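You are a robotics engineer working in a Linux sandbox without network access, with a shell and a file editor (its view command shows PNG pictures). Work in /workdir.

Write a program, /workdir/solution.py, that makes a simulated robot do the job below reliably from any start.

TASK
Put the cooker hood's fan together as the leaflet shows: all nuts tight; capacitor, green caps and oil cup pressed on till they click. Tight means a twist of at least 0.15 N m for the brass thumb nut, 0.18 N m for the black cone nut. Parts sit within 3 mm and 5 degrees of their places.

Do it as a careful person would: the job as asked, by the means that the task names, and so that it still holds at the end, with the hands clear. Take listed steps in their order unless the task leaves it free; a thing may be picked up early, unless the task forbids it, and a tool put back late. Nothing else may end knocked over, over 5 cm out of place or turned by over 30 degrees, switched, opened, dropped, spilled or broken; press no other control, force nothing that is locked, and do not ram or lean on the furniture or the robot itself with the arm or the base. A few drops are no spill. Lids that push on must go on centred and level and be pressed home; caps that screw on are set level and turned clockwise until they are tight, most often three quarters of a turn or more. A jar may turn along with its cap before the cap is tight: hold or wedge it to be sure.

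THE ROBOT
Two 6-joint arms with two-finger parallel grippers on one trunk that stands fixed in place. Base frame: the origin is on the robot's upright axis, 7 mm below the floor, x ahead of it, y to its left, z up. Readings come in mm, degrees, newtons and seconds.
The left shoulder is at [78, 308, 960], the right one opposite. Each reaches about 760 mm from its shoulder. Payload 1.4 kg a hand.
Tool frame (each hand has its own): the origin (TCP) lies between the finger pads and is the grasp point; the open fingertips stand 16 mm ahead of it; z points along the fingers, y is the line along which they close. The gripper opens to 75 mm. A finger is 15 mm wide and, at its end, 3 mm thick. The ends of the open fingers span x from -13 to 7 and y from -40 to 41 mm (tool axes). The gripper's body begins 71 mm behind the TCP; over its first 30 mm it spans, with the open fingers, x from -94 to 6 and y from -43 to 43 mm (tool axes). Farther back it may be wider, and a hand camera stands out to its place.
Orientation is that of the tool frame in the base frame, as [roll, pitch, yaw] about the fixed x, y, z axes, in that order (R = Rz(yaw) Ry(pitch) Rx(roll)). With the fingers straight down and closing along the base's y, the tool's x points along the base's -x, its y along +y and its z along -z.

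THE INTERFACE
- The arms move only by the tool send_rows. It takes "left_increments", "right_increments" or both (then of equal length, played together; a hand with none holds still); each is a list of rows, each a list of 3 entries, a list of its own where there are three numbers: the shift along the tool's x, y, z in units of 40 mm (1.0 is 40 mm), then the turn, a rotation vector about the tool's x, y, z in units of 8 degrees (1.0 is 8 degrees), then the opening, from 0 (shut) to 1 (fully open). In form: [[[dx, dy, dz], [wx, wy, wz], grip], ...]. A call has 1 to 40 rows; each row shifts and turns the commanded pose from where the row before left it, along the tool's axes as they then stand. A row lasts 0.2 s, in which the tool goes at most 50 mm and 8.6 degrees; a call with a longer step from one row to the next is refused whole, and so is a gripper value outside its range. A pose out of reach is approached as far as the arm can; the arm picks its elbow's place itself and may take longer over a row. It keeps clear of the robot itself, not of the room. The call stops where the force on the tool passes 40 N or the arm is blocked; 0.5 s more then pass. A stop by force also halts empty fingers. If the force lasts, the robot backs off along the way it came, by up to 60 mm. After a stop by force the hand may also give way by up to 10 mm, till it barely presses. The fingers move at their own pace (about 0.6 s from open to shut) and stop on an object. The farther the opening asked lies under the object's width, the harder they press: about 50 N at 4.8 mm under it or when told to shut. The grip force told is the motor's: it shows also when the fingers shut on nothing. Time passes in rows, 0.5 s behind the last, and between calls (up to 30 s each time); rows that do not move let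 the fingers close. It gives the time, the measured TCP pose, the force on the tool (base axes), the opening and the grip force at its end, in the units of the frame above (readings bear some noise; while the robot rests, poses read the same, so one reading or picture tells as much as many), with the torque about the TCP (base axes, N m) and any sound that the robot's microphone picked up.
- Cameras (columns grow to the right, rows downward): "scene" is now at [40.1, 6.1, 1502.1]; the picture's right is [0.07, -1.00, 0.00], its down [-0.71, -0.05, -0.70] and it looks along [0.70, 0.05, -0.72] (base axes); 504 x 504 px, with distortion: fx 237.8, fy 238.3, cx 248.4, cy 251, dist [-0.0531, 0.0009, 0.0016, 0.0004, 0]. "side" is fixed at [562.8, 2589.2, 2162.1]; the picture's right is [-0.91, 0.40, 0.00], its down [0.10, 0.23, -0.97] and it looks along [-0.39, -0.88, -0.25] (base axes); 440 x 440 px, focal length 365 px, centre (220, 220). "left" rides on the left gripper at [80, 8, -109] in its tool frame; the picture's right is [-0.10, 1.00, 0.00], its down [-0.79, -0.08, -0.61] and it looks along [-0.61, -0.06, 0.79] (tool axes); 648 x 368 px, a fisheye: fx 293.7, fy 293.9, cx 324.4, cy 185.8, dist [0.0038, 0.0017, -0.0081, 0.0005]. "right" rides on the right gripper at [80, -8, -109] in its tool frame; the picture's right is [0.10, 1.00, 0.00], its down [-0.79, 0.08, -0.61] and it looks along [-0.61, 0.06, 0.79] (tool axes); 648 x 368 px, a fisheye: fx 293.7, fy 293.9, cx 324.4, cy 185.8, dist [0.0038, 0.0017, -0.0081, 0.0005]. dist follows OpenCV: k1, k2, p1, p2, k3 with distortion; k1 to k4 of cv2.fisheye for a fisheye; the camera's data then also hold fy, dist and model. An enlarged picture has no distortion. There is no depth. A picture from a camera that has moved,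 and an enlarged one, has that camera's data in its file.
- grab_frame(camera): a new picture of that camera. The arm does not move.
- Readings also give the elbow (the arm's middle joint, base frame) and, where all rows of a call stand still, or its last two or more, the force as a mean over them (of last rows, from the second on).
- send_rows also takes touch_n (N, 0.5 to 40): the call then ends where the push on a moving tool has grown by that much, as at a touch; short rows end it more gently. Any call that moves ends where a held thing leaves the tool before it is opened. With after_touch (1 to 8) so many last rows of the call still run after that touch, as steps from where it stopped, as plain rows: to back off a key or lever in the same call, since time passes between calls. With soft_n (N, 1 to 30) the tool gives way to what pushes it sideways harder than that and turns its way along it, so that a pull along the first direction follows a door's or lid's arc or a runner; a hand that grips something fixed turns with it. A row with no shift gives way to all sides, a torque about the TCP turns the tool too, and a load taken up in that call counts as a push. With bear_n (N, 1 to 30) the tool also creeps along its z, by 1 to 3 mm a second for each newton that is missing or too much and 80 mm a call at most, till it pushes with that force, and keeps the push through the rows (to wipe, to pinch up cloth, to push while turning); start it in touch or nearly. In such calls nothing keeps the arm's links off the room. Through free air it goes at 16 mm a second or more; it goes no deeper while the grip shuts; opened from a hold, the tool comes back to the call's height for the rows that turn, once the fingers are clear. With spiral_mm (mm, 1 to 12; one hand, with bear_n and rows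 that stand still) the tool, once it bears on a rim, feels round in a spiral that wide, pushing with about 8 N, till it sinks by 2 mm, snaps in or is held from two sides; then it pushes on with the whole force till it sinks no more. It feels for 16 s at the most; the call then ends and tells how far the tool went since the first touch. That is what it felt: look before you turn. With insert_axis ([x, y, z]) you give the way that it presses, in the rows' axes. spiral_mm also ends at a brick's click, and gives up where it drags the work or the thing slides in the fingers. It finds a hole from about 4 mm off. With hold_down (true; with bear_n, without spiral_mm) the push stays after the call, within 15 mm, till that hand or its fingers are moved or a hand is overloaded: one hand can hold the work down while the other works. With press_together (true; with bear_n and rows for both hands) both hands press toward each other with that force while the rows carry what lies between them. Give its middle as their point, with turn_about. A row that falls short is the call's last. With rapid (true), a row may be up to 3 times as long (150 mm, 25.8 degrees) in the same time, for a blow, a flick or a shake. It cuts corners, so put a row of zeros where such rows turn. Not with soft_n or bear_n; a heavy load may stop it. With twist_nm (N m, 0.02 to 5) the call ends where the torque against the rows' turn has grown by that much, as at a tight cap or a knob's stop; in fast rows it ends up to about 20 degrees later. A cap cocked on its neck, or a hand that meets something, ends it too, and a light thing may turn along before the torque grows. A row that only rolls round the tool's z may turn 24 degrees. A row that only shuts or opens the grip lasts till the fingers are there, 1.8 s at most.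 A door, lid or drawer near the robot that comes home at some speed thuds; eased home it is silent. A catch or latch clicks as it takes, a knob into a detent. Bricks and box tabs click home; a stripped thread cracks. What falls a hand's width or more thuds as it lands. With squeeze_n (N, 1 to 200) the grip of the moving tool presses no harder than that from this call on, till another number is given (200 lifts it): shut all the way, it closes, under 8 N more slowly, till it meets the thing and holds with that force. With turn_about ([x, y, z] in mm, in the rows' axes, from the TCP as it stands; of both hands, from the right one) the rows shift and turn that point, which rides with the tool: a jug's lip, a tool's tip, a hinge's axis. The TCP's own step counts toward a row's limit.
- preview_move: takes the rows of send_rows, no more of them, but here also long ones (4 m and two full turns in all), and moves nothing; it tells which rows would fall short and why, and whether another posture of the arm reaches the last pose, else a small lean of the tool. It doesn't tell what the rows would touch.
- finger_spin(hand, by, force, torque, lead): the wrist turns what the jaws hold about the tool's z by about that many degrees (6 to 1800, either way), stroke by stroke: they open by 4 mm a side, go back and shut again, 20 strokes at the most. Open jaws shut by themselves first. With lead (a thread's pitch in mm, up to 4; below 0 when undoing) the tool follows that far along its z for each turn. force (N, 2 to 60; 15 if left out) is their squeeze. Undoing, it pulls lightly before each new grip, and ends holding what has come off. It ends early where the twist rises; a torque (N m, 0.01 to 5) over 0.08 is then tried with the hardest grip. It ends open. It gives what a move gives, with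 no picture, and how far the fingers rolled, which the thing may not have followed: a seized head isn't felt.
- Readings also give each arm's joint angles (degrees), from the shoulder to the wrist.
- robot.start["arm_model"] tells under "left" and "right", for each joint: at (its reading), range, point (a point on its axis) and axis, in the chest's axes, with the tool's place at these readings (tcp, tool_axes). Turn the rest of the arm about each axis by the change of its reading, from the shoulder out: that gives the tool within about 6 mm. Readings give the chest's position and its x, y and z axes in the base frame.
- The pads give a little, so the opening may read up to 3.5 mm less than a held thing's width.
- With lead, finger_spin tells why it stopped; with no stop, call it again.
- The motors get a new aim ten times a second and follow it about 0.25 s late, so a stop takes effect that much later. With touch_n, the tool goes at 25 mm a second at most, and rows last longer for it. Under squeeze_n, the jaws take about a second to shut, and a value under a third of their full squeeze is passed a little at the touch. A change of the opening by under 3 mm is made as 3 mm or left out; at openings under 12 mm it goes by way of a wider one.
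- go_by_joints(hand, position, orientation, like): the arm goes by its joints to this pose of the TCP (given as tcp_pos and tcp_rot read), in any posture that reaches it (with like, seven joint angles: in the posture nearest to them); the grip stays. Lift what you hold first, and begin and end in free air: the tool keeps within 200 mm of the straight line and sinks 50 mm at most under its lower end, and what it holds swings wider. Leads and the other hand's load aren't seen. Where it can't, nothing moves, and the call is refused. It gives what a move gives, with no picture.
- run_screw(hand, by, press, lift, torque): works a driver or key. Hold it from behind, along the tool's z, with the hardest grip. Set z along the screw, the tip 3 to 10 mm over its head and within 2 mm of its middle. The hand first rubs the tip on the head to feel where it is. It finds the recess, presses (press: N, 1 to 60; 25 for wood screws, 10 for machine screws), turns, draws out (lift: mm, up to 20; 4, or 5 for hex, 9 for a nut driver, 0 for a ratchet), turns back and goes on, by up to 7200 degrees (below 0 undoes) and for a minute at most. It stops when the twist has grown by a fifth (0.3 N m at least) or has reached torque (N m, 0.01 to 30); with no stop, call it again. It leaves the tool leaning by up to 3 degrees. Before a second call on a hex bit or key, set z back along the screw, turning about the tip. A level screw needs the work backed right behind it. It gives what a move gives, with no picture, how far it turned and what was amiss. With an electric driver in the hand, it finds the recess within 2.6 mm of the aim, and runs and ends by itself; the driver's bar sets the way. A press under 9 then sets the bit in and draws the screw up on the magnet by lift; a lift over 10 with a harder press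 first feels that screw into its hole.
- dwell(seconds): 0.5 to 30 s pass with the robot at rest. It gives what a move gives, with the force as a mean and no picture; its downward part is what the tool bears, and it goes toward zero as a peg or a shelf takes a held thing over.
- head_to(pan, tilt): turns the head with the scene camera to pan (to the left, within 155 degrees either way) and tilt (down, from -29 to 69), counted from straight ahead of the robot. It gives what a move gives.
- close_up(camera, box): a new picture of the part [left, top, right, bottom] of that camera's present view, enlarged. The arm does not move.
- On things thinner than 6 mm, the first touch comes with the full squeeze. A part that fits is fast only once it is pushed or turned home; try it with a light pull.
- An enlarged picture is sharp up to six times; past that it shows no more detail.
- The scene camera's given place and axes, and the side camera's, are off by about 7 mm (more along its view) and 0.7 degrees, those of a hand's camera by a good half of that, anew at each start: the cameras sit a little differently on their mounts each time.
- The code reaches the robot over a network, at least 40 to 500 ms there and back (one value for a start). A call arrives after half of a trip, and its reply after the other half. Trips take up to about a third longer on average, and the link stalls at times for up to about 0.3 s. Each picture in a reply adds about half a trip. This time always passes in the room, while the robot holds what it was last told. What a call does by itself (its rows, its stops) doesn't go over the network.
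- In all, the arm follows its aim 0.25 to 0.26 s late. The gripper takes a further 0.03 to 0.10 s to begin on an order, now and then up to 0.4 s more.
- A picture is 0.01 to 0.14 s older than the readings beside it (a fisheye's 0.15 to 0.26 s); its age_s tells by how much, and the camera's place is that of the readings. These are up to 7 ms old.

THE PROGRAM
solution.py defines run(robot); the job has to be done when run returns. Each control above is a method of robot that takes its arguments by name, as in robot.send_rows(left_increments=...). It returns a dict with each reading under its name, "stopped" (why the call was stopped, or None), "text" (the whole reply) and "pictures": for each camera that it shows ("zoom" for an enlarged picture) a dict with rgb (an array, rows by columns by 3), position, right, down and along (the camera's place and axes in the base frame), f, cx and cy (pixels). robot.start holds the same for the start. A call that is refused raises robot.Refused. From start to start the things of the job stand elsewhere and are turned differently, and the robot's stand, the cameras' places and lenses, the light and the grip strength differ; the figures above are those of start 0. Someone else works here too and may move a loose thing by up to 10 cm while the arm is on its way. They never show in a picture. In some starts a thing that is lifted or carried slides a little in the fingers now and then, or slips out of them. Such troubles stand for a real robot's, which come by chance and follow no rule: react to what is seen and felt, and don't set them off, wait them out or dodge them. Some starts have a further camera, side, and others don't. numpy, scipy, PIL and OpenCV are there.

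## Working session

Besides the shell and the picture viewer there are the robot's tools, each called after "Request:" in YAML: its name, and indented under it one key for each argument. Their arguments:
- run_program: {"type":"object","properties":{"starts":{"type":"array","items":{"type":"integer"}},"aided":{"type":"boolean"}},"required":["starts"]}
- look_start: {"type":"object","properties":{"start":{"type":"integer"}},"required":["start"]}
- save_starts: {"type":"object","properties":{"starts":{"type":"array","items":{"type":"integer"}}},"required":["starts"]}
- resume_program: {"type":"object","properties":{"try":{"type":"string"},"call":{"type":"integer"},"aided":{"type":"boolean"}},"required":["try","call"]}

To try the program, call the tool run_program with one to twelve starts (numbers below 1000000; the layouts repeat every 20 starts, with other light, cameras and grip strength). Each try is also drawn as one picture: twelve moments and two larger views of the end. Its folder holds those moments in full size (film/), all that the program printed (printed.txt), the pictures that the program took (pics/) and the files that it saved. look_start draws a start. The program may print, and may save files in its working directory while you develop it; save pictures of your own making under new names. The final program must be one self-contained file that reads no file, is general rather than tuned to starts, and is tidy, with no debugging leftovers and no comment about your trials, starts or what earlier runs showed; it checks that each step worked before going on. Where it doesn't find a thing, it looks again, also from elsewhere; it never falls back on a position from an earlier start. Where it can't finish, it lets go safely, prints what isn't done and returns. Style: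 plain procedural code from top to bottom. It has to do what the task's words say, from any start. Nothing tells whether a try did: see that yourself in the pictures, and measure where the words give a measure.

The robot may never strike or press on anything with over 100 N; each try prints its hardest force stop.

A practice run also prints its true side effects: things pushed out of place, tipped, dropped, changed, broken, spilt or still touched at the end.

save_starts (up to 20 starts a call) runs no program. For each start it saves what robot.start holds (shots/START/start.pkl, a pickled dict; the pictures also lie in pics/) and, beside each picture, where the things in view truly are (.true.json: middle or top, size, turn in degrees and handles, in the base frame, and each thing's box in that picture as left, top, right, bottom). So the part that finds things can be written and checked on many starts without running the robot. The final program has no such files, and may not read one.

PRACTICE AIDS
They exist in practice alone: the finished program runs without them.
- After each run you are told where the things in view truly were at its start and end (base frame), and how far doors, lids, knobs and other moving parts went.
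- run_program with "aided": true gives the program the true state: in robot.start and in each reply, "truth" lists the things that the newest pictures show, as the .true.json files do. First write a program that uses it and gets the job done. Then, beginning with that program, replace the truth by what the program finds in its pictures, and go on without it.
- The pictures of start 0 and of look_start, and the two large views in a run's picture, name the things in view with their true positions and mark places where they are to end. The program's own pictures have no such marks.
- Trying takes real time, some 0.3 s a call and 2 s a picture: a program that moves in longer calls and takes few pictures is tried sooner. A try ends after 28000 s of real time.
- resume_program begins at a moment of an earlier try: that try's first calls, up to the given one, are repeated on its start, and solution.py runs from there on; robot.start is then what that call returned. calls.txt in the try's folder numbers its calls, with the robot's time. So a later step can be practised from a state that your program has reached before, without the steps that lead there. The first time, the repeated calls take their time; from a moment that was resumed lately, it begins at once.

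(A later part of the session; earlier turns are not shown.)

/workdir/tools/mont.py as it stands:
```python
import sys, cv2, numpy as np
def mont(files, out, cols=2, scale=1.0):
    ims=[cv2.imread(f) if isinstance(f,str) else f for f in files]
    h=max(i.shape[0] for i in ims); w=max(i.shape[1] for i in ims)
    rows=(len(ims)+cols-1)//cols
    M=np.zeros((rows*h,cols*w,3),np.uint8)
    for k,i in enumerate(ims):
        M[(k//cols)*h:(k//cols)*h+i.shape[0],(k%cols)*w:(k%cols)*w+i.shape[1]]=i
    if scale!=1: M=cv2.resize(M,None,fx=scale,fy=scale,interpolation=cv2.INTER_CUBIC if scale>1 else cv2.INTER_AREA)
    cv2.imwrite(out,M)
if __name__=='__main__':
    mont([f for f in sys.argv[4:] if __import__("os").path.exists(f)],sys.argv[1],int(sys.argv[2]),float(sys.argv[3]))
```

Request:
run_program:
  starts: [245,233,252,253,254,255,256,257,258,259,260,261]

```text
start 245: the program ran to its end; ended at 766 s after 372 calls; force stops 0; side effects: none; picture: runs/058_start245/film.png
truly, at the start (base frame, mm): fan back plate middle [427.0, 80.0, 804.0], turned 100.0 degrees; fan motor middle [375.0, -165.0, 786.0], turned -81.0 degrees; rubber mount middle [179.0, 528.0, 745.0], turned 58.0 degrees; rubber mount middle [293.0, 225.0, 755.0], turned -69.0 degrees; rubber mount middle [275.0, 390.0, 755.0], turned 38.0 degrees; white shaft spacer middle [399.0, -352.0, 755.0], turned -63.0 degrees; fan impeller middle [547.0, -102.0, 770.0], turned -83.0 degrees; fan housing middle [444.0, 504.0, 810.0], turned 4.0 degrees; grease guard middle [663.0, -328.0, 767.0], turned -171.0 degrees; brass thumb nut middle [259.0, 539.0, 748.0], turned -57.0 degrees; brass thumb nut middle [236.0, 436.0, 758.0], turned -82.0 degrees; brass thumb nut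 middle [297.0, 469.0, 758.0], turned -120.0 degrees; black cone nut middle [333.0, -290.0, 764.0], turned 166.0 degrees; green push cap middle [581.0, 257.0, 747.0], turned 89.0 degrees; green push cap middle [323.0, 278.0, 758.0], turned 114.0 degrees; green push cap middle [450.0, 292.0, 758.0], turned 19.0 degrees
truly, at the end (base frame, mm): fan back plate middle [407.0, 64.0, 804.0], turned 103.0 degrees; fan motor middle [376.0, -164.0, 786.0], turned -81.0 degrees; rubber mount middle [179.0, 528.0, 745.0], turned 58.0 degrees; rubber mount middle [293.0, 225.0, 755.0], turned -69.0 degrees; rubber mount middle [275.0, 390.0, 755.0], turned 38.0 degrees; white shaft spacer middle [400.0, -352.0, 755.0], turned -63.0 degrees; fan impeller middle [548.0, -102.0, 770.0], turned -83.0 degrees; fan housing middle [444.0, 504.0, 810.0], turned 4.0 degrees; grease guard middle [664.0, -328.0, 767.0], turned -171.0 degrees; brass thumb nut middle [259.0, 539.0, 748.0], turned -57.0 degrees; brass thumb nut middle [236.0, 436.0, 758.0], turned -82.0 degrees; brass thumb nut middle [297.0, 469.0, 758.0], turned -120.0 degrees; black cone nut middle [334.0, -290.0, 764.0], turned 166.0 degrees; green push cap middle [581.0, 257.0, 747.0], turned 89.0 degrees; green push cap middle [323.0, 278.0, 758.0], turned 114.0 degrees; green push cap middle [450.0, 292.0, 758.0], turned 19.0 degrees
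Stopped: the capacitor could not be put on. Not done: capacitor, rubber mount, rubber mount, rubber mount, motor, thumb nut, thumb nut, thumb nut, spacer, impeller, cone nut, housing, green cap, green cap, green cap, grease guard, oil cup.

start 233: the program ran to its end; ended at 2853 s after 1301 calls; force stops 0; side effects: none; picture: runs/058_start233/film.png
truly, at the start (base frame, mm): fan back plate middle [554.0, -70.0, 801.0], turned -97.0 degrees; fan motor middle [347.0, -257.0, 783.0], turned 58.0 degrees; rubber mount middle [361.0, 113.0, 742.0], turned -29.0 degrees; rubber mount middle [501.0, 76.0, 745.0], turned 172.0 degrees; rubber mount middle [420.0, 224.0, 752.0], turned -97.0 degrees; white shaft spacer middle [529.0, -458.0, 752.0], turned 73.0 degrees; fan impeller middle [556.0, -304.0, 767.0], turned 160.0 degrees; fan housing middle [618.0, 368.0, 807.0], turned -44.0 degrees; grease guard middle [621.0, -527.0, 764.0], turned 84.0 degrees; brass thumb nut middle [427.0, 278.0, 755.0], turned -97.0 degrees; brass thumb nut middle [417.0, 346.0, 755.0], turned 83.0 degrees; brass thumb nut middle [428.0, 397.0, 755.0], turned -64.0 degrees; black cone nut middle [526.0, -516.0, 761.0], turned 174.0 degrees; green push cap middle [522.0, 143.0, 755.0], turned -169.0 degrees; green push cap middle [594.0, 152.0, 755.0], turned 127.0 degrees; green push cap middle [569.0, 70.0, 744.0], turned 170.0 degrees
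truly, at the end (base frame, mm): fan back plate middle [442.0, -41.0, 801.0], turned -97.0 degrees; fan motor middle [432.0, -54.0, 797.0], turned 143.0 degrees; rubber mount middle [503.0, -49.0, 754.0], turned -2.0 degrees; rubber mount middle [404.0, -90.0, 754.0], turned -164.0 degrees; rubber mount middle [417.0, 16.0, 754.0], turned -180.0 degrees; white shaft spacer middle [440.0, -42.0, 800.0], turned 127.0 degrees; fan impeller middle [441.0, -42.0, 827.0], turned -177.0 degrees; fan housing middle [440.0, -41.0, 809.0], turned -96.0 degrees; grease guard middle [441.0, -42.0, 883.0], turned 133.0 degrees; brass thumb nut middle [417.0, 16.0, 773.0], turned -154.0 degrees; brass thumb nut middle [503.0, -48.0, 773.0], turned 37.0 degrees; brass thumb nut middle [405.0, -91.0, 773.0], turned -149.0 degrees; black cone nut middle [441.0, -42.0, 839.0], turned -145.0 degrees; green push cap middle [486.0, 48.0, 865.0], turned 175.0 degrees; green push cap middle [342.0, -30.0, 865.0], turned 102.0 degrees; green push cap middle [465.0, -139.0, 865.0], turned -172.0 degrees
All parts are on. The thumb nuts and the cone nut took 0.31, 0.47, 0.29, 0.46 N m.
All push fits clicked.

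start 252: the program ran to its end; ended at 2629 s after 1410 calls; force stops 0; side effects: none; picture: runs/058_start252/film.png
truly, at the start (base frame, mm): fan back plate middle [522.0, 198.0, 795.0], turned 13.0 degrees; fan motor middle [458.0, -152.0, 777.0], turned -170.0 degrees; rubber mount middle [429.0, 432.0, 746.0], turned 71.0 degrees; rubber mount middle [294.0, 382.0, 736.0], turned -114.0 degrees; rubber mount middle [347.0, 664.0, 736.0], turned 31.0 degrees; white shaft spacer middle [373.0, 26.0, 736.0], turned -135.0 degrees; fan impeller middle [645.0, -14.0, 761.0], turned -78.0 degrees; fan housing middle [556.0, 573.0, 801.0], turned -164.0 degrees; grease guard middle [737.0, -208.0, 761.0], turned -54.0 degrees; brass thumb nut middle [305.0, 648.0, 739.0], turned 36.0 degrees; brass thumb nut middle [338.0, 533.0, 749.0], turned 42.0 degrees; brass thumb nut middle [272.0, 606.0, 749.0], turned -168.0 degrees; black cone nut middle [446.0, -315.0, 745.0], turned -58.0 degrees; green push cap middle [371.0, 423.0, 749.0], turned 146.0 degrees; green push cap middle [595.0, 407.0, 749.0], turned 154.0 degrees; green push cap middle [389.0, 351.0, 749.0], turned -106.0 degrees
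truly, at the end (base frame, mm): fan back plate middle [439.0, 170.0, 795.0], turned 20.0 degrees; fan motor middle [454.0, 167.0, 791.0], turned -100.0 degrees; rubber mount middle [500.0, 159.0, 748.0], turned -35.0 degrees; rubber mount middle [416.0, 228.0, 748.0], turned -34.0 degrees; white shaft spacer middle [438.0, 169.0, 794.0], turned -30.0 degrees; fan impeller middle [438.0, 170.0, 821.0], turned -62.0 degrees; fan housing middle [439.0, 169.0, 803.0], turned 20.0 degrees; grease guard middle [440.0, 171.0, 877.0], turned 1.0 degrees; brass thumb nut middle [417.0, 228.0, 767.0], turned -87.0 degrees; brass thumb nut middle [399.0, 122.0, 767.0], turned -1.0 degrees; brass thumb nut middle [500.0, 160.0, 767.0], turned 103.0 degrees; black cone nut middle [438.0, 169.0, 833.0], turned -38.0 degrees; green push cap middle [515.0, 235.0, 860.0], turned 135.0 degrees; green push cap middle [474.0, 76.0, 860.0], turned 100.0 degrees; green push cap middle [339.0, 169.0, 860.0], turned -156.0 degrees; brown oil cup middle [440.0, 171.0, 898.0], turned 14.0 degrees
All parts are on. The thumb nuts and the cone nut took 0.48, 0.35, 0.36, 0.60 N m.
All push fits clicked.

start 253: the program ran to its end; ended at 3076 s after 1374 calls; force stops 0; side effects: none; picture: runs/058_start253/film.png
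truly, at the start (base frame, mm): fan back plate middle [554.0, -70.0, 803.0], turned -97.0 degrees; fan motor middle [347.0, -257.0, 784.0], turned 58.0 degrees; rubber mount middle [361.0, 113.0, 744.0], turned -29.0 degrees; rubber mount middle [501.0, 76.0, 747.0], turned 172.0 degrees; rubber mount middle [420.0, 224.0, 754.0], turned -97.0 degrees; white shaft spacer middle [529.0, -458.0, 754.0], turned 73.0 degrees; fan impeller middle [556.0, -304.0, 769.0], turned 160.0 degrees; fan housing middle [618.0, 368.0, 809.0], turned -44.0 degrees; grease guard middle [621.0, -527.0, 766.0], turned 84.0 degrees; brass thumb nut middle [427.0, 278.0, 757.0], turned -97.0 degrees; brass thumb nut middle [417.0, 346.0, 757.0], turned 83.0 degrees; brass thumb nut middle [428.0, 397.0, 757.0], turned -64.0 degrees; black cone nut middle [526.0, -516.0, 763.0], turned 174.0 degrees; green push cap middle [522.0, 143.0, 757.0], turned -169.0 degrees; green push cap middle [594.0, 152.0, 757.0], turned 127.0 degrees; green push cap middle [569.0, 70.0, 746.0], turned 170.0 degrees
truly, at the end (base frame, mm): fan back plate middle [441.0, -43.0, 803.0], turned -96.0 degrees; fan motor middle [431.0, -56.0, 798.0], turned 144.0 degrees; rubber mount middle [502.0, -49.0, 756.0], turned 2.0 degrees; rubber mount middle [405.0, -94.0, 756.0], turned -50.0 degrees; white shaft spacer middle [439.0, -43.0, 802.0], turned 113.0 degrees; fan impeller middle [440.0, -43.0, 829.0], turned -177.0 degrees; fan housing middle [439.0, -42.0, 811.0], turned -96.0 degrees; grease guard middle [440.0, -43.0, 885.0], turned 136.0 degrees; brass thumb nut middle [405.0, -93.0, 775.0], turned -165.0 degrees; brass thumb nut middle [502.0, -49.0, 775.0], turned 44.0 degrees; brass thumb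 nut middle [415.0, 14.0, 775.0], turned -142.0 degrees; black cone nut middle [440.0, -43.0, 841.0], turned -161.0 degrees; green push cap middle [484.0, 48.0, 867.0], turned -176.0 degrees; green push cap middle [341.0, -33.0, 867.0], turned 96.0 degrees; green push cap middle [466.0, -140.0, 867.0], turned 110.0 degrees; brown oil cup middle [440.0, -43.0, 905.0], turned 170.0 degrees
All parts are on. The thumb nuts and the cone nut took 0.34, 0.43, 0.37, 0.75 N m.
All push fits clicked.

start 254: the program ran to its end; ended at 2681 s after 1388 calls; force stops 0; side effects: none; picture: runs/058_start254/film.png
truly, at the start (base frame, mm): fan back plate middle [447.0, 201.0, 815.0], turned -82.0 degrees; fan motor middle [409.0, -7.0, 796.0], turned -84.0 degrees; rubber mount middle [407.0, 401.0, 766.0], turned 37.0 degrees; rubber mount middle [601.0, 393.0, 766.0], turned -27.0 degrees; rubber mount middle [367.0, 482.0, 766.0], turned -116.0 degrees; white shaft spacer middle [335.0, -115.0, 756.0], turned 165.0 degrees; fan impeller middle [589.0, -17.0, 781.0], turned -85.0 degrees; fan housing middle [590.0, 589.0, 821.0], turned 88.0 degrees; grease guard middle [609.0, -186.0, 781.0], turned -85.0 degrees; brass thumb nut middle [306.0, 557.0, 769.0], turned 61.0 degrees; brass thumb nut middle [295.0, 687.0, 759.0], turned -17.0 degrees; brass thumb nut middle [399.0, 679.0, 759.0], turned 11.0 degrees; black cone nut middle [516.0, -139.0, 775.0], turned -23.0 degrees; green push cap middle [296.0, 357.0, 759.0], turned 1.0 degrees; green push cap middle [490.0, 433.0, 769.0], turned 13.0 degrees; green push cap middle [461.0, 350.0, 769.0], turned -177.0 degrees
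truly, at the end (base frame, mm): fan back plate middle [417.0, 188.0, 815.0], turned -90.0 degrees; fan motor middle [432.0, 189.0, 810.0], turned -90.0 degrees; rubber mount middle [385.0, 242.0, 768.0], turned -6.0 degrees; rubber mount middle [386.0, 135.0, 768.0], turned -40.0 degrees; rubber mount middle [478.0, 188.0, 768.0], turned -172.0 degrees; white shaft spacer middle [416.0, 188.0, 814.0], turned 142.0 degrees; fan impeller middle [416.0, 189.0, 841.0], turned -54.0 degrees; fan housing middle [415.0, 189.0, 823.0], turned -90.0 degrees; grease guard middle [416.0, 189.0, 897.0], turned -7.0 degrees; brass thumb nut middle [479.0, 188.0, 787.0], turned -24.0 degrees; brass thumb nut middle [386.0, 242.0, 787.0], turned -96.0 degrees; brass thumb nut middle [386.0, 134.0, 787.0], turned -52.0 degrees; black cone nut middle [416.0, 189.0, 853.0], turned 22.0 degrees; green push cap middle [452.0, 94.0, 879.0], turned -112.0 degrees; green push cap middle [317.0, 188.0, 879.0], turned -43.0 degrees; green push cap middle [451.0, 282.0, 879.0], turned 166.0 degrees
All parts are on. The thumb nuts and the cone nut took 0.31, 0.46, 0.37, 0.34 N m.
All push fits clicked.

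start 255: the program ran to its end; ended at 2182 s after 1142 calls; force stops 0; side effects: none; picture: runs/058_start255/film.png
truly, at the start (base frame, mm): fan back plate middle [542.0, 205.0, 804.0], turned -81.0 degrees; fan motor middle [455.0, -21.0, 786.0], turned 163.0 degrees; rubber mount middle [488.0, 371.0, 755.0], turned 83.0 degrees; rubber mount middle [342.0, 405.0, 755.0], turned -81.0 degrees; rubber mount middle [335.0, 452.0, 755.0], turned -81.0 degrees; white shaft spacer middle [485.0, -141.0, 755.0], turned 131.0 degrees; fan impeller middle [651.0, -73.0, 770.0], turned 109.0 degrees; fan housing middle [483.0, 510.0, 810.0], turned -81.0 degrees; grease guard middle [692.0, -259.0, 768.0], turned -118.0 degrees; brass thumb nut middle [319.0, 501.0, 758.0], turned 165.0 degrees; brass thumb nut middle [389.0, 652.0, 758.0], turned -62.0 degrees; brass thumb nut middle [295.0, 652.0, 749.0], turned 103.0 degrees; black cone nut middle [392.0, -197.0, 754.0], turned -151.0 degrees; green push cap middle [650.0, 402.0, 747.0], turned 82.0 degrees; green push cap middle [294.0, 431.0, 748.0], turned -29.0 degrees; green push cap middle [528.0, 344.0, 747.0], turned -160.0 degrees
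truly, at the end (base frame, mm): fan back plate middle [439.0, 172.0, 804.0], turned -81.0 degrees; fan motor middle [433.0, 157.0, 800.0], turned 158.0 degrees; rubber mount middle [416.0, 115.0, 757.0], turned 31.0 degrees; rubber mount middle [400.0, 220.0, 757.0], turned -87.0 degrees; rubber mount middle [501.0, 180.0, 757.0], turned -46.0 degrees; white shaft spacer middle [438.0, 172.0, 803.0], turned 149.0 degrees; fan impeller middle [438.0, 172.0, 830.0], turned 132.0 degrees; fan housing middle [437.0, 172.0, 812.0], turned -81.0 degrees; grease guard middle [439.0, 171.0, 886.0], turned -56.0 degrees; brass thumb nut middle [401.0, 220.0, 776.0], turned -28.0 degrees; brass thumb nut middle [417.0, 114.0, 776.0], turned -90.0 degrees; brass thumb nut middle [501.0, 181.0, 776.0], turned 33.0 degrees; black cone nut middle [439.0, 172.0, 842.0], turned -127.0 degrees; green push cap middle [487.0, 84.0, 868.0], turned -143.0 degrees; green push cap middle [459.0, 270.0, 868.0], turned -45.0 degrees; brown oil cup middle [439.0, 171.0, 907.0], turned -153.0 degrees
All parts are on. The thumb nuts and the cone nut took 0.39, 0.52, 0.43, 0.44 N m.
All push fits clicked.

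start 256: the program ran to its end; ended at 2578 s after 1259 calls; force stops 0; side effects: none; picture: runs/058_start256/film.png
truly, at the start (base frame, mm): fan back plate middle [613.0, 120.0, 804.0], turned 176.0 degrees; fan motor middle [401.0, -121.0, 786.0], turned 14.0 degrees; rubber mount middle [410.0, 256.0, 745.0], turned -114.0 degrees; rubber mount middle [655.0, 294.0, 755.0], turned 126.0 degrees; rubber mount middle [457.0, 399.0, 755.0], turned -92.0 degrees; white shaft spacer middle [457.0, -335.0, 755.0], turned 109.0 degrees; fan impeller middle [605.0, -143.0, 770.0], turned 167.0 degrees; fan housing middle [643.0, 496.0, 810.0], turned 129.0 degrees; grease guard middle [704.0, -335.0, 767.0], turned 17.0 degrees; brass thumb nut middle [459.0, 453.0, 758.0], turned -92.0 degrees; brass thumb nut middle [461.0, 545.0, 758.0], turned 25.0 degrees; brass thumb nut middle [460.0, 609.0, 748.0], turned 100.0 degrees; black cone nut middle [441.0, -246.0, 764.0], turned 72.0 degrees; green push cap middle [420.0, 424.0, 748.0], turned 72.0 degrees; green push cap middle [449.0, 313.0, 758.0], turned -84.0 degrees; green push cap middle [704.0, 272.0, 758.0], turned 51.0 degrees
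truly, at the end (base frame, mm): fan back plate middle [508.0, 94.0, 804.0], turned 172.0 degrees; fan motor middle [495.0, 104.0, 800.0], turned 52.0 degrees; rubber mount middle [499.0, 33.0, 757.0], turned -164.0 degrees; rubber mount middle [458.0, 132.0, 757.0], turned 89.0 degrees; rubber mount middle [564.0, 117.0, 757.0], turned -119.0 degrees; white shaft spacer middle [507.0, 94.0, 803.0], turned 136.0 degrees; fan impeller middle [507.0, 94.0, 830.0], turned 174.0 degrees; fan housing middle [507.0, 96.0, 812.0], turned 172.0 degrees; grease guard middle [507.0, 94.0, 886.0], turned 77.0 degrees; brass thumb nut middle [565.0, 117.0, 776.0], turned -133.0 degrees; brass thumb nut middle [499.0, 33.0, 776.0], turned -78.0 degrees; black cone nut middle [507.0, 95.0, 842.0], turned 85.0 degrees; green push cap middle [410.0, 73.0, 869.0], turned 36.0 degrees; green push cap middle [596.0, 47.0, 869.0], turned -107.0 degrees; green push cap middle [521.0, 193.0, 869.0], turned 27.0 degrees; brown oil cup middle [507.0, 94.0, 907.0], turned 36.0 degrees
All parts are on. The thumb nuts and the cone nut took 0.36, 0.46, 0.32, 0.39 N m.
All push fits clicked.

start 257: the program ran to its end; ended at 2777 s after 1331 calls; force stops 1, the hardest at 40 N; side effects: none; picture: runs/058_start257/film.png
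truly, at the start (base frame, mm): fan back plate middle [567.0, -41.0, 796.0], turned -99.0 degrees; fan motor middle [422.0, -270.0, 777.0], turned -95.0 degrees; rubber mount middle [524.0, 168.0, 747.0], turned 116.0 degrees; rubber mount middle [362.0, 275.0, 737.0], turned 147.0 degrees; rubber mount middle [406.0, 455.0, 737.0], turned -132.0 degrees; white shaft spacer middle [487.0, -375.0, 747.0], turned -165.0 degrees; fan impeller middle [597.0, -275.0, 762.0], turned -95.0 degrees; fan housing middle [572.0, 302.0, 802.0], turned -93.0 degrees; grease guard middle [634.0, -476.0, 762.0], turned 118.0 degrees; brass thumb nut middle [406.0, 295.0, 750.0], turned -93.0 degrees; brass thumb nut middle [416.0, 245.0, 750.0], turned -167.0 degrees; brass thumb nut middle [496.0, 459.0, 740.0], turned 72.0 degrees; black cone nut middle [392.0, -400.0, 756.0], turned -88.0 degrees; green push cap middle [443.0, 118.0, 750.0], turned 88.0 degrees; green push cap middle [370.0, 341.0, 740.0], turned -8.0 degrees; brown oil cup middle [340.0, -513.0, 751.0], turned -152.0 degrees
truly, at the end (base frame, mm): fan back plate middle [459.0, -15.0, 796.0], turned -96.0 degrees; fan motor middle [474.0, -17.0, 791.0], turned -96.0 degrees; rubber mount middle [520.0, -21.0, 749.0], turned 121.0 degrees; rubber mount middle [432.0, 42.0, 749.0], turned 128.0 degrees; white shaft spacer middle [458.0, -16.0, 795.0], turned -133.0 degrees; fan impeller middle [458.0, -16.0, 822.0], turned -54.0 degrees; fan housing middle [456.0, -15.0, 804.0], turned -96.0 degrees; grease guard middle [457.0, -16.0, 878.0], turned -179.0 degrees; brass thumb nut middle [520.0, -21.0, 768.0], turned -137.0 degrees; brass thumb nut middle [433.0, 42.0, 768.0], turned 170.0 degrees;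 brass thumb nut middle [423.0, -65.0, 768.0], turned -15.0 degrees; black cone nut middle [458.0, -15.0, 834.0], turned -43.0 degrees; green push cap middle [502.0, 75.0, 860.0], turned 158.0 degrees; green push cap middle [484.0, -112.0, 860.0], turned -68.0 degrees; brown oil cup middle [457.0, -16.0, 898.0], turned -63.0 degrees; black capacitor middle [365.0, -96.0, 760.0], turned 84.0 degrees
All parts are on. The thumb nuts and the cone nut took 0.39, 0.33, 0.38, 0.44 N m.
All push fits clicked.

start 258: the program ran to its end; ended at 2677 s after 1192 calls; force stops 0; side effects: none; picture: runs/058_start258/film.png
truly, at the start (base frame, mm): fan back plate middle [454.0, 269.0, 809.0], turned -82.0 degrees; fan motor middle [324.0, 7.0, 791.0], turned -86.0 degrees; rubber mount middle [296.0, 470.0, 760.0], turned -146.0 degrees; rubber mount middle [237.0, 305.0, 750.0], turned -124.0 degrees; rubber mount middle [267.0, 734.0, 750.0], turned 107.0 degrees; white shaft spacer middle [396.0, -169.0, 760.0], turned 45.0 degrees; fan impeller middle [540.0, 47.0, 775.0], turned -83.0 degrees; fan housing middle [520.0, 657.0, 815.0], turned 74.0 degrees; grease guard middle [613.0, -183.0, 773.0], turned -9.0 degrees; brass thumb nut middle [253.0, 541.0, 763.0], turned 33.0 degrees; brass thumb nut middle [251.0, 623.0, 763.0], turned -83.0 degrees; brass thumb nut middle [230.0, 706.0, 763.0], turned -36.0 degrees; black cone nut middle [305.0, -207.0, 759.0], turned -145.0 degrees; green push cap middle [539.0, 455.0, 763.0], turned -75.0 degrees; green push cap middle [277.0, 409.0, 763.0], turned 3.0 degrees; green push cap middle [311.0, 420.0, 763.0], turned -61.0 degrees
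truly, at the end (base frame, mm): fan back plate middle [407.0, 242.0, 809.0], turned -78.0 degrees; fan motor middle [422.0, 245.0, 805.0], turned -78.0 degrees; rubber mount middle [387.0, 183.0, 762.0], turned -160.0 degrees; rubber mount middle [467.0, 254.0, 762.0], turned 141.0 degrees; rubber mount middle [365.0, 288.0, 762.0], turned 26.0 degrees; white shaft spacer middle [406.0, 242.0, 808.0], turned 60.0 degrees; fan impeller middle [406.0, 242.0, 835.0], turned -73.0 degrees; fan housing middle [405.0, 241.0, 817.0], turned -78.0 degrees; grease guard middle [406.0, 242.0, 891.0], turned 86.0 degrees; brass thumb nut middle [388.0, 183.0, 781.0], turned -20.0 degrees; brass thumb nut middle [366.0, 288.0, 781.0], turned 177.0 degrees; brass thumb nut middle [468.0, 254.0, 781.0], turned -131.0 degrees; black cone nut middle [406.0, 242.0, 847.0], turned -126.0 degrees; green push cap middle [309.0, 221.0, 874.0], turned -107.0 degrees; green push cap middle [460.0, 156.0, 874.0], turned -107.0 degrees; green push cap middle [422.0, 340.0, 874.0], turned -98.0 degrees
All parts are on. The thumb nuts and the cone nut took 0.33, 0.33, 0.33, 0.37 N m.
All push fits clicked.

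start 259: the program ran to its end; ended at 2343 s after 1146 calls; force stops 0; side effects: none; picture: runs/058_start259/film.png
truly, at the start (base frame, mm): fan back plate middle [535.0, 235.0, 808.0], turned -83.0 degrees; fan motor middle [393.0, -27.0, 790.0], turned 17.0 degrees; rubber mount middle [378.0, 400.0, 759.0], turned -87.0 degrees; rubber mount middle [538.0, 383.0, 759.0], turned -26.0 degrees; rubber mount middle [337.0, 486.0, 759.0], turned 85.0 degrees; white shaft spacer middle [351.0, -198.0, 752.0], turned -86.0 degrees; fan impeller middle [572.0, -3.0, 774.0], turned -117.0 degrees; fan housing middle [495.0, 618.0, 814.0], turned -106.0 degrees; grease guard middle [659.0, -233.0, 772.0], turned 150.0 degrees; brass thumb nut middle [312.0, 537.0, 762.0], turned -84.0 degrees; brass thumb nut middle [306.0, 616.0, 762.0], turned 116.0 degrees; brass thumb nut middle [296.0, 693.0, 752.0], turned -96.0 degrees; black cone nut middle [468.0, -287.0, 757.0], turned -168.0 degrees; green push cap middle [608.0, 435.0, 762.0], turned 167.0 degrees; green push cap middle [283.0, 372.0, 752.0], turned -54.0 degrees; green push cap middle [554.0, 441.0, 762.0], turned -61.0 degrees
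truly, at the end (base frame, mm): fan back plate middle [429.0, 186.0, 808.0], turned -88.0 degrees; fan motor middle [420.0, 200.0, 804.0], turned 32.0 degrees; rubber mount middle [396.0, 239.0, 761.0], turned -141.0 degrees; rubber mount middle [399.0, 131.0, 761.0], turned 11.0 degrees; rubber mount middle [490.0, 188.0, 761.0], turned 40.0 degrees; white shaft spacer middle [428.0, 186.0, 807.0], turned 84.0 degrees; fan impeller middle [428.0, 187.0, 834.0], turned -116.0 degrees; fan housing middle [428.0, 186.0, 816.0], turned -88.0 degrees; grease guard middle [429.0, 186.0, 890.0], turned -144.0 degrees; brass thumb nut middle [400.0, 131.0, 780.0], turned -125.0 degrees; brass thumb nut middle [396.0, 239.0, 780.0], turned 3.0 degrees; brass thumb nut middle [491.0, 188.0, 780.0], turned 167.0 degrees; black cone nut middle [428.0, 187.0, 846.0], turned -108.0 degrees; green push cap middle [329.0, 183.0, 873.0], turned 95.0 degrees; green push cap middle [467.0, 93.0, 873.0], turned -20.0 degrees; green push cap middle [460.0, 281.0, 873.0], turned -119.0 degrees
All parts are on. The thumb nuts and the cone nut took 0.43, 0.42, 0.38, 0.56 N m.
All push fits clicked.

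start 260: the program ran to its end; ended at 2159 s after 1169 calls; force stops 0; side effects: none; picture: runs/058_start260/film.png
truly, at the start (base frame, mm): fan back plate middle [544.0, 72.0, 800.0], turned -88.0 degrees; fan motor middle [473.0, -179.0, 782.0], turned -84.0 degrees; rubber mount middle [342.0, 222.0, 741.0], turned -1.0 degrees; rubber mount middle [308.0, 516.0, 741.0], turned 102.0 degrees; rubber mount middle [396.0, 344.0, 751.0], turned 98.0 degrees; white shaft spacer middle [420.0, -320.0, 751.0], turned -28.0 degrees; fan impeller middle [618.0, -148.0, 766.0], turned 107.0 degrees; fan housing middle [526.0, 424.0, 806.0], turned -84.0 degrees; grease guard middle [686.0, -360.0, 766.0], turned -135.0 degrees; brass thumb nut middle [357.0, 481.0, 754.0], turned -172.0 degrees; brass thumb nut middle [444.0, 562.0, 744.0], turned -107.0 degrees; brass thumb nut middle [380.0, 442.0, 754.0], turned 92.0 degrees; black cone nut middle [416.0, -430.0, 755.0], turned -109.0 degrees; green push cap middle [408.0, 195.0, 743.0], turned 5.0 degrees; green push cap middle [638.0, 298.0, 754.0], turned -145.0 degrees; green push cap middle [320.0, 377.0, 744.0], turned 121.0 degrees
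truly, at the end (base frame, mm): fan back plate middle [446.0, 41.0, 800.0], turned -88.0 degrees; fan motor middle [461.0, 42.0, 796.0], turned -88.0 degrees; rubber mount middle [413.0, 94.0, 753.0], turned 52.0 degrees; rubber mount middle [507.0, 44.0, 753.0], turned 58.0 degrees; rubber mount middle [417.0, -13.0, 753.0], turned 68.0 degrees; white shaft spacer middle [445.0, 41.0, 799.0], turned 23.0 degrees; fan impeller middle [446.0, 41.0, 826.0], turned 115.0 degrees; fan housing middle [444.0, 42.0, 808.0], turned -88.0 degrees; grease guard middle [445.0, 42.0, 882.0], turned -75.0 degrees; brass thumb nut middle [508.0, 44.0, 772.0], turned 120.0 degrees; brass thumb nut middle [417.0, -13.0, 772.0], turned 70.0 degrees; brass thumb nut middle [413.0, 94.0, 772.0], turned -73.0 degrees; black cone nut middle [445.0, 41.0, 838.0], turned -8.0 degrees; green push cap middle [477.0, 136.0, 865.0], turned 44.0 degrees; green push cap middle [346.0, 38.0, 865.0], turned 171.0 degrees; green push cap middle [484.0, -51.0, 865.0], turned 14.0 degrees
All parts are on. The thumb nuts and the cone nut took 0.37, 0.37, 0.45, 0.36 N m.
All push fits clicked.

start 261: the program ran to its end; ended at 2249 s after 1148 calls; force stops 0; side effects: none; picture: runs/058_start261/film.png
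truly, at the start (base frame, mm): fan back plate middle [546.0, 50.0, 797.0], turned -85.0 degrees; fan motor middle [381.0, -194.0, 778.0], turned -93.0 degrees; rubber mount middle [612.0, 204.0, 748.0], turned 41.0 degrees; rubber mount middle [432.0, 223.0, 748.0], turned 62.0 degrees; rubber mount middle [379.0, 312.0, 748.0], turned 169.0 degrees; white shaft spacer middle [400.0, -452.0, 738.0], turned -110.0 degrees; fan impeller middle [596.0, -145.0, 763.0], turned 7.0 degrees; fan housing middle [519.0, 390.0, 803.0], turned -87.0 degrees; grease guard middle [700.0, -364.0, 761.0], turned 108.0 degrees; brass thumb nut middle [355.0, 365.0, 751.0], turned -87.0 degrees; brass thumb nut middle [369.0, 481.0, 751.0], turned -84.0 degrees; brass thumb nut middle [413.0, 540.0, 741.0], turned 91.0 degrees; black cone nut middle [398.0, -374.0, 757.0], turned 111.0 degrees; green push cap middle [316.0, 409.0, 741.0], turned 28.0 degrees; green push cap middle [314.0, 340.0, 741.0], turned -44.0 degrees; green push cap middle [622.0, 241.0, 751.0], turned 83.0 degrees
truly, at the end (base frame, mm): fan back plate middle [436.0, 29.0, 797.0], turned -89.0 degrees; fan motor middle [451.0, 29.0, 792.0], turned -89.0 degrees; rubber mount middle [403.0, 82.0, 750.0], turned 48.0 degrees; rubber mount middle [497.0, 31.0, 750.0], turned -180.0 degrees; white shaft spacer middle [435.0, 28.0, 796.0], turned -6.0 degrees; fan impeller middle [435.0, 28.0, 823.0], turned 36.0 degrees; fan housing middle [434.0, 29.0, 805.0], turned -89.0 degrees; grease guard middle [435.0, 28.0, 879.0], turned 167.0 degrees; brass thumb nut middle [498.0, 30.0, 769.0], turned -65.0 degrees; brass thumb nut middle [404.0, 82.0, 769.0], turned 174.0 degrees; brass thumb nut middle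 [406.0, -25.0, 769.0], turned 74.0 degrees; black cone nut middle [435.0, 28.0, 835.0], turned 151.0 degrees; green push cap middle [468.0, 124.0, 861.0], turned -6.0 degrees; green push cap middle [472.0, -64.0, 861.0], turned -148.0 degrees; brown oil cup middle [435.0, 28.0, 899.0], turned 95.0 degrees; black capacitor middle [353.0, -63.0, 761.0], turned 92.0 degrees
All parts are on. The thumb nuts and the cone nut took 0.41, 0.32, 0.45, 0.38 N m.
All push fits clicked.
```

```bash
cd /workdir; grep -n "cast\|candidate capacitor\|inspect\|STATE\|table\|PLAN\|NO PATH\|REPLY" runs/058_start245/log.txt | cut -c1-170 | head -90
```

```text
2:   5    4 cast [-0.01  0.  ]
4:  10    8 cast [ 0.02 -0.  ]
34: 170  101 table 10.56 [-153.97  166.03  145.02  472.02 -153.97  204.03 -812.82 -495.82] [160.  163.5  10. ] [179.  158.5  10. ] -208.78 [ -0.01 224.3 ] [-259.47  114.5
51: 170  101 candidate capacitor [ 294. -190.  752.] 0.34 0.8 87.97
52: 170  101 candidate capacitor [ 394. -760.  752.] 0.19 0.4 92.25
53: 170  101 candidate capacitor [354. -36. 752.] 0.17 0.42 103.97
78: 170  101 STATE stock cpu 41.75
85: 220  113 STATE plate cpu 44.3
88: 225  115 inspect capacitor right 49 0.73 90.79 [-1.32 -2.5   0.83]
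89: 225  115 PLAN capacitor None {'left': np.float64(10.947467824334161), 'right': 999} 45.79
97: 253  131 inspect motor right 52 0.71 0.19 [ 0.69 -0.15  0.54]
99: 257  133 inspect capacitor right 53 0.66 90.09 [-1.69 -4.78 -2.24]
100: 257  133 PLAN capacitor None {'left': np.float64(10.947467824334161), 'right': 999} 49.99
103: 281  139 inspect motor right 55 0.71 0.28 [-1.01  0.2  -0.36]
105: 284  141 inspect capacitor right 56 0.81 90.73 [ 2.32  5.3  -0.53]
106: 284  141 PLAN capacitor None {'left': np.float64(10.947467824334161), 'right': 999} 54.3
112: 318  155 inspect motor right 59 0.74 0.6 [ 0.53 -0.22  0.33]
114: 322  157 inspect capacitor right 60 0.77 89.02 [-0.69 -0.81 -0.31]
115: 322  157 PLAN capacitor None {'left': np.float64(10.947467824334161), 'right': 999} 59.34
123: 353  173 inspect motor right 63 0.7 0.28 [ 0.49  0.39 -0.26]
125: 359  175 inspect capacitor right 64 0.75 90.79 [-0.49 -0.65 -1.18]
126: 359  175 PLAN capacitor None {'left': np.float64(10.947467824334161), 'right': 999} 63.33
133: 393  190 inspect motor right 67 0.72 0.26 [0.39 0.05 0.04]
135: 396  192 inspect capacitor right 68 0.78 88.4 [-0.77 -0.44 -1.07]
136: 396  192 PLAN capacitor None {'left': np.float64(10.947467824334161), 'right': 999} 67.83
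144: 424  208 inspect motor right 71 0.72 0.28 [ 0.58 -0.8  -0.25]
146: 427  210 inspect capacitor right 72 0.78 90.92 [ 0.84  1.51 -1.75]
147: 427  210 PLAN capacitor None {'left': np.float64(10.947467824334161), 'right': 999} 71.81
155: 457  226 inspect motor right 75 0.7 0.3 [-0.19  0.33  0.51]
157: 462  228 inspect capacitor right 76 0.67 91.7 [ 0.55  0.92 -2.38]
158: 462  228 PLAN capacitor None {'left': np.float64(10.947467824334161), 'right': 999} 75.98
161: 484  234 inspect motor right 78 0.71 0.18 [-0.45  1.33  0.15]
163: 487  236 inspect capacitor right 79 0.77 90.74 [-0.6   0.89  0.53]
164: 487  236 PLAN capacitor None {'left': np.float64(10.947467824334161), 'right': 999} 80.51
167: 509  242 inspect motor right 81 0.7 0.22 [ 0.58 -1.82 -0.21]
169: 513  244 inspect capacitor right 82 0.87 89.44 [-0.11 -3.25  1.57]
170: 513  244 PLAN capacitor None {'left': np.float64(10.947467824334161), 'right': 999} 84.79
178: 554  263 inspect motor right 85 0.69 0.29 [-0.6   1.16 -0.41]
180: 557  265 inspect capacitor right 86 0.72 93.9 [ 0.07  2.8  -2.01]
181: 557  265 PLAN capacitor None {'left': np.float64(10.947467824334161), 'right': 999} 88.88
189: 587  281 inspect motor right 89 0.7 0.11 [ 0.44 -1.17  0.4 ]
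191: 592  283 inspect capacitor right 90 0.78 90.06 [-0.14  2.48 -0.74]
192: 592  283 PLAN capacitor None {'left': np.float64(10.947467824334161), 'right': 999} 92.97
206: 638  308 inspect capacitor right 95 0.92 89.52 [ 1.92 -0.06 -1.02]
207: 638  308 PLAN capacitor None {'left': np.float64(10.947467824334161), 'right': 999} 96.39
229: 682  333 inspect capacitor right 100 0.86 1.52 [ 0.99 -0.58 -2.55]
230: 682  333 PLAN capacitor (np.float64(98.91026443159802), 'left', (0, 54, 0), 180) {'left': np.float64(10.947467824334161), 'right': 999} 98.99
233: 701  339 inspect motor right 102 0.69 0.11 [-0.48  1.24  0.01]
234: 705  341 inspect impeller right 103 0.72 0.15 [1.3  1.03 0.41]
236: 709  343 inspect capacitor right 104 0.49 86.08 [  4.63 -14.4  -11.35]
237: 709  343 PLAN capacitor None {'left': np.float64(10.947467824334161), 'right': 999} 102.56
245: 737  359 inspect motor right 107 0.72 0.31 [-0.17  0.28  0.17]
246: 743  361 inspect impeller right 108 0.74 0.3 [ 0.05 -1.01  0.62]
247: 748  363 inspect grease guard right 109 0.68 8.02 [ 0.59 -0.79  0.84]
249: 751  365 inspect capacitor right 110 0.33 3.36 [-3.5   8.61  4.3 ]
250: 759  371 candidate capacitor [ 472. -138.  752.] 0.19 0.75 89.59
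251: 759  371 candidate capacitor [342. -58. 752.] 0.18 0.38 111.73
252: 759  371 candidate capacitor [484. 176. 752.] 0.16 0.47 114.36
253: 759  371 candidate capacitor [462. 124. 752.] 0.14 0.34 2.47
254: 759  371 candidate capacitor [342.   2. 752.] 0.1 0.11 90.04
255: 759  371 candidate capacitor [524. -14. 752.] 0.08 0.32 0.4
256: 759  371 candidate capacitor [540. 122. 752.] 0.08 0.39 0.02
```

```bash
cd /workdir && sed -n '86,135p;190,250p' runs/058_start245/log.txt | cut -c1-150; cd runs/058_start245; python3 ../../tools/mont.py /workdir/tmp/m.png 5 0.45 v049.jpg v050.jpg v051.jpg v053.jpg v054.jpg v057.jpg v058.jpg v061.jpg v062.jpg v066.jpg v100.jpg v101.jpg v104.jpg v105.jpg v106.jpg
```

```text
 220  113 ==== STEP 0 capacitor
 225  115 label [-0.33 -3.57] 0.18
 225  115 inspect capacitor right 49 0.73 90.79 [-1.32 -2.5   0.83]
 225  115 PLAN capacitor None {'left': np.float64(10.947467824334161), 'right': 999} 45.79
 225  115 PICK right capacitor (270, 78, 1) [ 308.72 -194.12  750.82]
 231  117 sight part 50 0.8 [ 0.95  3.16 -0.3  -1.12  1.42  0.27]
 231  117 hover -1.63 53.0
 232  118 nudge [ 0.   -0.04  0.   -0.69 -0.48  0.  ] [-0.1  -0.12  0.18 -0.92 -0.62 -0.02]
 235  119 arrived [2.29 1.65 4.57]
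 241  124 sight part 51 0.77 [-0.54  0.26  0.25 -0.13  0.38  0.3 ]
 248  128 at grasp [-2.48 -0.73 -4.46 -0.59  0.61  0.61]
 253  131 inspect motor right 52 0.71 0.19 [ 0.69 -0.15  0.54]
 257  133 label [-1.41 -4.12] 0.17
 257  133 inspect capacitor right 53 0.66 90.09 [-1.69 -4.78 -2.24]
 257  133 PLAN capacitor None {'left': np.float64(10.947467824334161), 'right': 999} 49.99
 257  133 PICK left capacitor (270, 114, -1) [ 307.37 -195.79  748.76]
 270  136 sight part 54 0.34 [1.27 1.1  0.37 0.3  0.23 2.17]
 281  139 inspect motor right 55 0.71 0.28 [-1.01  0.2  -0.36]
 284  141 label [-0.95 -3.31] 0.17
 284  141 inspect capacitor right 56 0.81 90.73 [ 2.32  5.3  -0.53]
 284  141 PLAN capacitor None {'left': np.float64(10.947467824334161), 'right': 999} 54.3
 284  141 PICK left capacitor (270, 132, -1) [ 309.82 -189.88  748.42]
 296  144 sight part 57 0.43 [-1.72 -2.77 -3.81 -0.57  1.77  2.07]
 296  144 hover 4.22 46.0
 300  146 arrived [ 5.2   2.32 12.2 ]
 307  151 sight part 58 0.42 [ 0.45  0.22 -0.12 -0.98 -0.22  0.51]
 318  155 inspect motor right 59 0.74 0.6 [ 0.53 -0.22  0.33]
 322  157 label [-0.01 -3.85] 0.19
 322  157 inspect capacitor right 60 0.77 89.02 [-0.69 -0.81 -0.31]
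 322  157 PLAN capacitor None {'left': np.float64(10.947467824334161), 'right': 999} 59.34
 322  157 PICK right capacitor (270, 126, 1) [ 307.44 -193.25  744.3 ]
 328  159 sight part 61 0.82 [ 0.37  1.1   2.3  -1.74 -0.77 -0.26]
 328  159 hover -2.58 60.0
 330  160 nudge [ 0.    0.06  0.   -0.71  0.03  0.  ] [-0.1  -0.05  0.11 -1.06  0.01  0.03]
 332  161 arrived [ 3.43 -2.45  6.4 ]
 338  166 sight part 62 0.86 [ 0.45 -0.21  0.07  0.3  -0.13 -0.12]
 345  170 at grasp [ 2.86  0.11 -7.06 -0.57 -1.12  0.48]
 353  173 inspect motor right 63 0.7 0.28 [ 0.49  0.39 -0.26]
 359  175 label [ 0.22 -3.71] 0.18
 359  175 inspect capacitor right 64 0.75 90.79 [-0.49 -0.65 -1.18]
 359  175 PLAN capacitor None {'left': np.float64(10.947467824334161), 'right': 999} 63.33
 359  175 PICK right capacitor (270, 72, -1) [ 307.75 -193.1   745.68]
 369  177 sight part 65 0.69 [-0.49 -1.65 -0.19 -0.18  0.13  0.48]
 369  177 hover 1.87 60.0
 372  178 arrived [-4.57  2.45  8.19]
 378  183 sight part 66 0.67 [ 0.13  0.51  0.21 -0.37  0.62 -0.12]
 385  187 at grasp [ 0.44 -3.72 -8.86 -3.45  0.8  -0.05]
 393  190 inspect motor right 67 0.72 0.26 [0.39 0.05 0.04]
 396  192 label [-0.24 -3.85] 0.19
 396  192 inspect capacitor right 68 0.78 88.4 [-0.77 -0.44 -1.07]
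 592  283 label [ 0.17 -3.91] 0.19
 592  283 inspect capacitor right 90 0.78 90.06 [-0.14  2.48 -0.74]
 592  283 PLAN capacitor None {'left': np.float64(10.947467824334161), 'right': 999} 92.97
 592  283 PICK right capacitor (270, 72, -1) [ 307.8  -193.55  744.69]
 601  285 sight part 91 0.78 [-0.86 -0.47  1.12 -0.33  0.22  0.43]
 601  285 hover 2.49 46.0
 602  286 nudge [ 0.   -0.11  0.   -0.52  0.32  0.  ] [ 0.07 -0.36 -0.01 -0.22  0.21  0.02]
 604  287 arrived [0.7  3.43 1.68]
 611  292 sight part 92 0.7 [ 0.71 -1.07  0.28  0.34 -0.24 -0.08]
 618  296 at grasp [ 3.99 -0.33 -1.2   0.3  -0.86  0.24]
 619  297 closed capacitor 33.3 34.0
 619  298 load 93 0.74 [ 0.81 -0.06  0.48 -0.41  1.82  0.42]
 622  299 SET DOWN right [ 437.24 -224.59  746.45] 90.0
 626  301 load 94 0.94 [-0.05 -0.    0.13 -0.16 -0.34 -0.07]
 632  304 down 10.18
 638  308 label [-0.46 -3.81] 0.2
 638  308 inspect capacitor right 95 0.92 89.52 [ 1.92 -0.06 -1.02]
 638  308 PLAN capacitor None {'left': np.float64(10.947467824334161), 'right': 999} 96.39
 638  308 PICK right capacitor (90, -48, 0) [ 442.15 -225.87  755.8 ]
 645  310 sight part 96 0.89 [-0.18  1.64  1.98 -0.86 -1.02 -0.06]
 645  310 hover -1.72 58
 646  311 nudge [ 0.    0.18  0.   -0.71 -0.65  0.  ] [ 0.    0.2   0.21 -0.68 -0.75  0.04]
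 648  312 arrived [-0.39 -0.85  1.6 ]
 649  313 nudge [ 0.    0.29  0.   -0.55 -0.42  0.  ] [-0.05  0.23 -0.03 -0.75 -0.31 -0.01]
 650  314 nudge [ 0.    0.11  0.    0.22 -0.23  0.  ] [ 0.   -0.01  0.02  0.01 -0.1   0.  ]
 651  315 nudge [ 0.    0.11  0.    0.18 -0.12  0.  ] [-0.01  0.01  0.02  0.01 -0.11  0.  ]
 652  316 nudge [ 0.    0.09  0.    0.14 -0.05  0.  ] [ 0.04  0.01 -0.01 -0.01 -0.   -0.  ]
 652  317 sight part 97 0.87 [-0.44  1.06  0.35  0.34 -0.18 -0.01]
 653  318 nudge [ 0.    0.13  0.    0.19 -0.24  0.  ] [-0.   -0.03  0.13 -0.22  0.01  0.02]
 654  319 nudge [ 0.    0.11  0.    0.22 -0.25  0.  ] [-0.02  0.09 -0.05  0.08 -0.33 -0.01]
 656  320 nudge [0.   0.05 0.   0.21 0.03 0.  ] [ 0.03 -0.   -0.03  0.05  0.1  -0.1 ]
 657  321 nudge [ 0.    0.05  0.    0.22 -0.01  0.  ] [-0.01  0.02 -0.   -0.01 -0.11  0.12]
 657  321 at grasp [-0.9  -0.15 -0.39 -0.93 -0.31  0.1 ]
 658  322 closed capacitor 31.4 32
 658  323 load 98 0.88 [-0.46  0.04  0.19  0.75 -0.12 -1.08]
 660  324 SET DOWN right [ 468.57 -161.82  739.48] 13.0
 667  326 load 99 0.89 [ 0.28 -0.1  -0.3  -0.13  0.    0.19]
 673  329 down 10.62
 682  333 label [-0.11  4.14] 0.18
 682  333 inspect capacitor right 100 0.86 1.52 [ 0.99 -0.58 -2.55]
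 682  333 PLAN capacitor (np.float64(98.91026443159802), 'left', (0, 54, 0), 180) {'left': np.float64(10.947467824334161), 'right': 999} 98.99
 682  333 PICK left capacitor (0, 54, 0) [ 470.37 -159.47  747.01]
 692  336 sight part 101 0.0 [0. 0. 0. 0. 0. 0.]
 701  339 inspect motor right 102 0.69 0.11 [-0.48  1.24  0.01]
 705  341 inspect impeller right 103 0.72 0.15 [1.3  1.03 0.41]
 709  343 label [-1.06  3.64] 0.16
 709  343 inspect capacitor right 104 0.49 86.08 [  4.63 -14.4  -11.35]
 709  343 PLAN capacitor None {'left': np.float64(10.947467824334161), 'right': 999} 102.56
 709  343 PICK right capacitor (270, 54, 0) [ 469.79 -158.13  751.48]
 714  345 sight part 105 0.39 [-0.01 -0.75  2.6   1.22 -0.02 -0.04]
 714  345 hover -5.39 44
 715  346 nudge [ 0.   -0.31  0.   -0.55  0.84  0.  ] [-0.04 -0.06  0.05 -0.61  0.89  0.03]
 717  347 arrived [-5.97 -2.84  8.16]
 724  352 sight part 106 0.52 [-0.42  0.4  -1.7  -0.    1.98  0.8 ]
 731  356 at grasp [  0.62   0.2  -12.    -1.66   1.17   1.41]
 737  359 inspect motor right 107 0.72 0.31 [-0.17  0.28  0.17]
 743  361 inspect impeller right 108 0.74 0.3 [ 0.05 -1.01  0.62]
 748  363 inspect grease guard right 109 0.68 8.02 [ 0.59 -0.79  0.84]
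 751  365 label [3.89 5.7 ] 0.09
 751  365 inspect capacitor right 110 0.33 3.36 [-3.5   8.61  4.3 ]
 759  371 candidate capacitor [ 472. -138.  752.] 0.19 0.75 89.59
```

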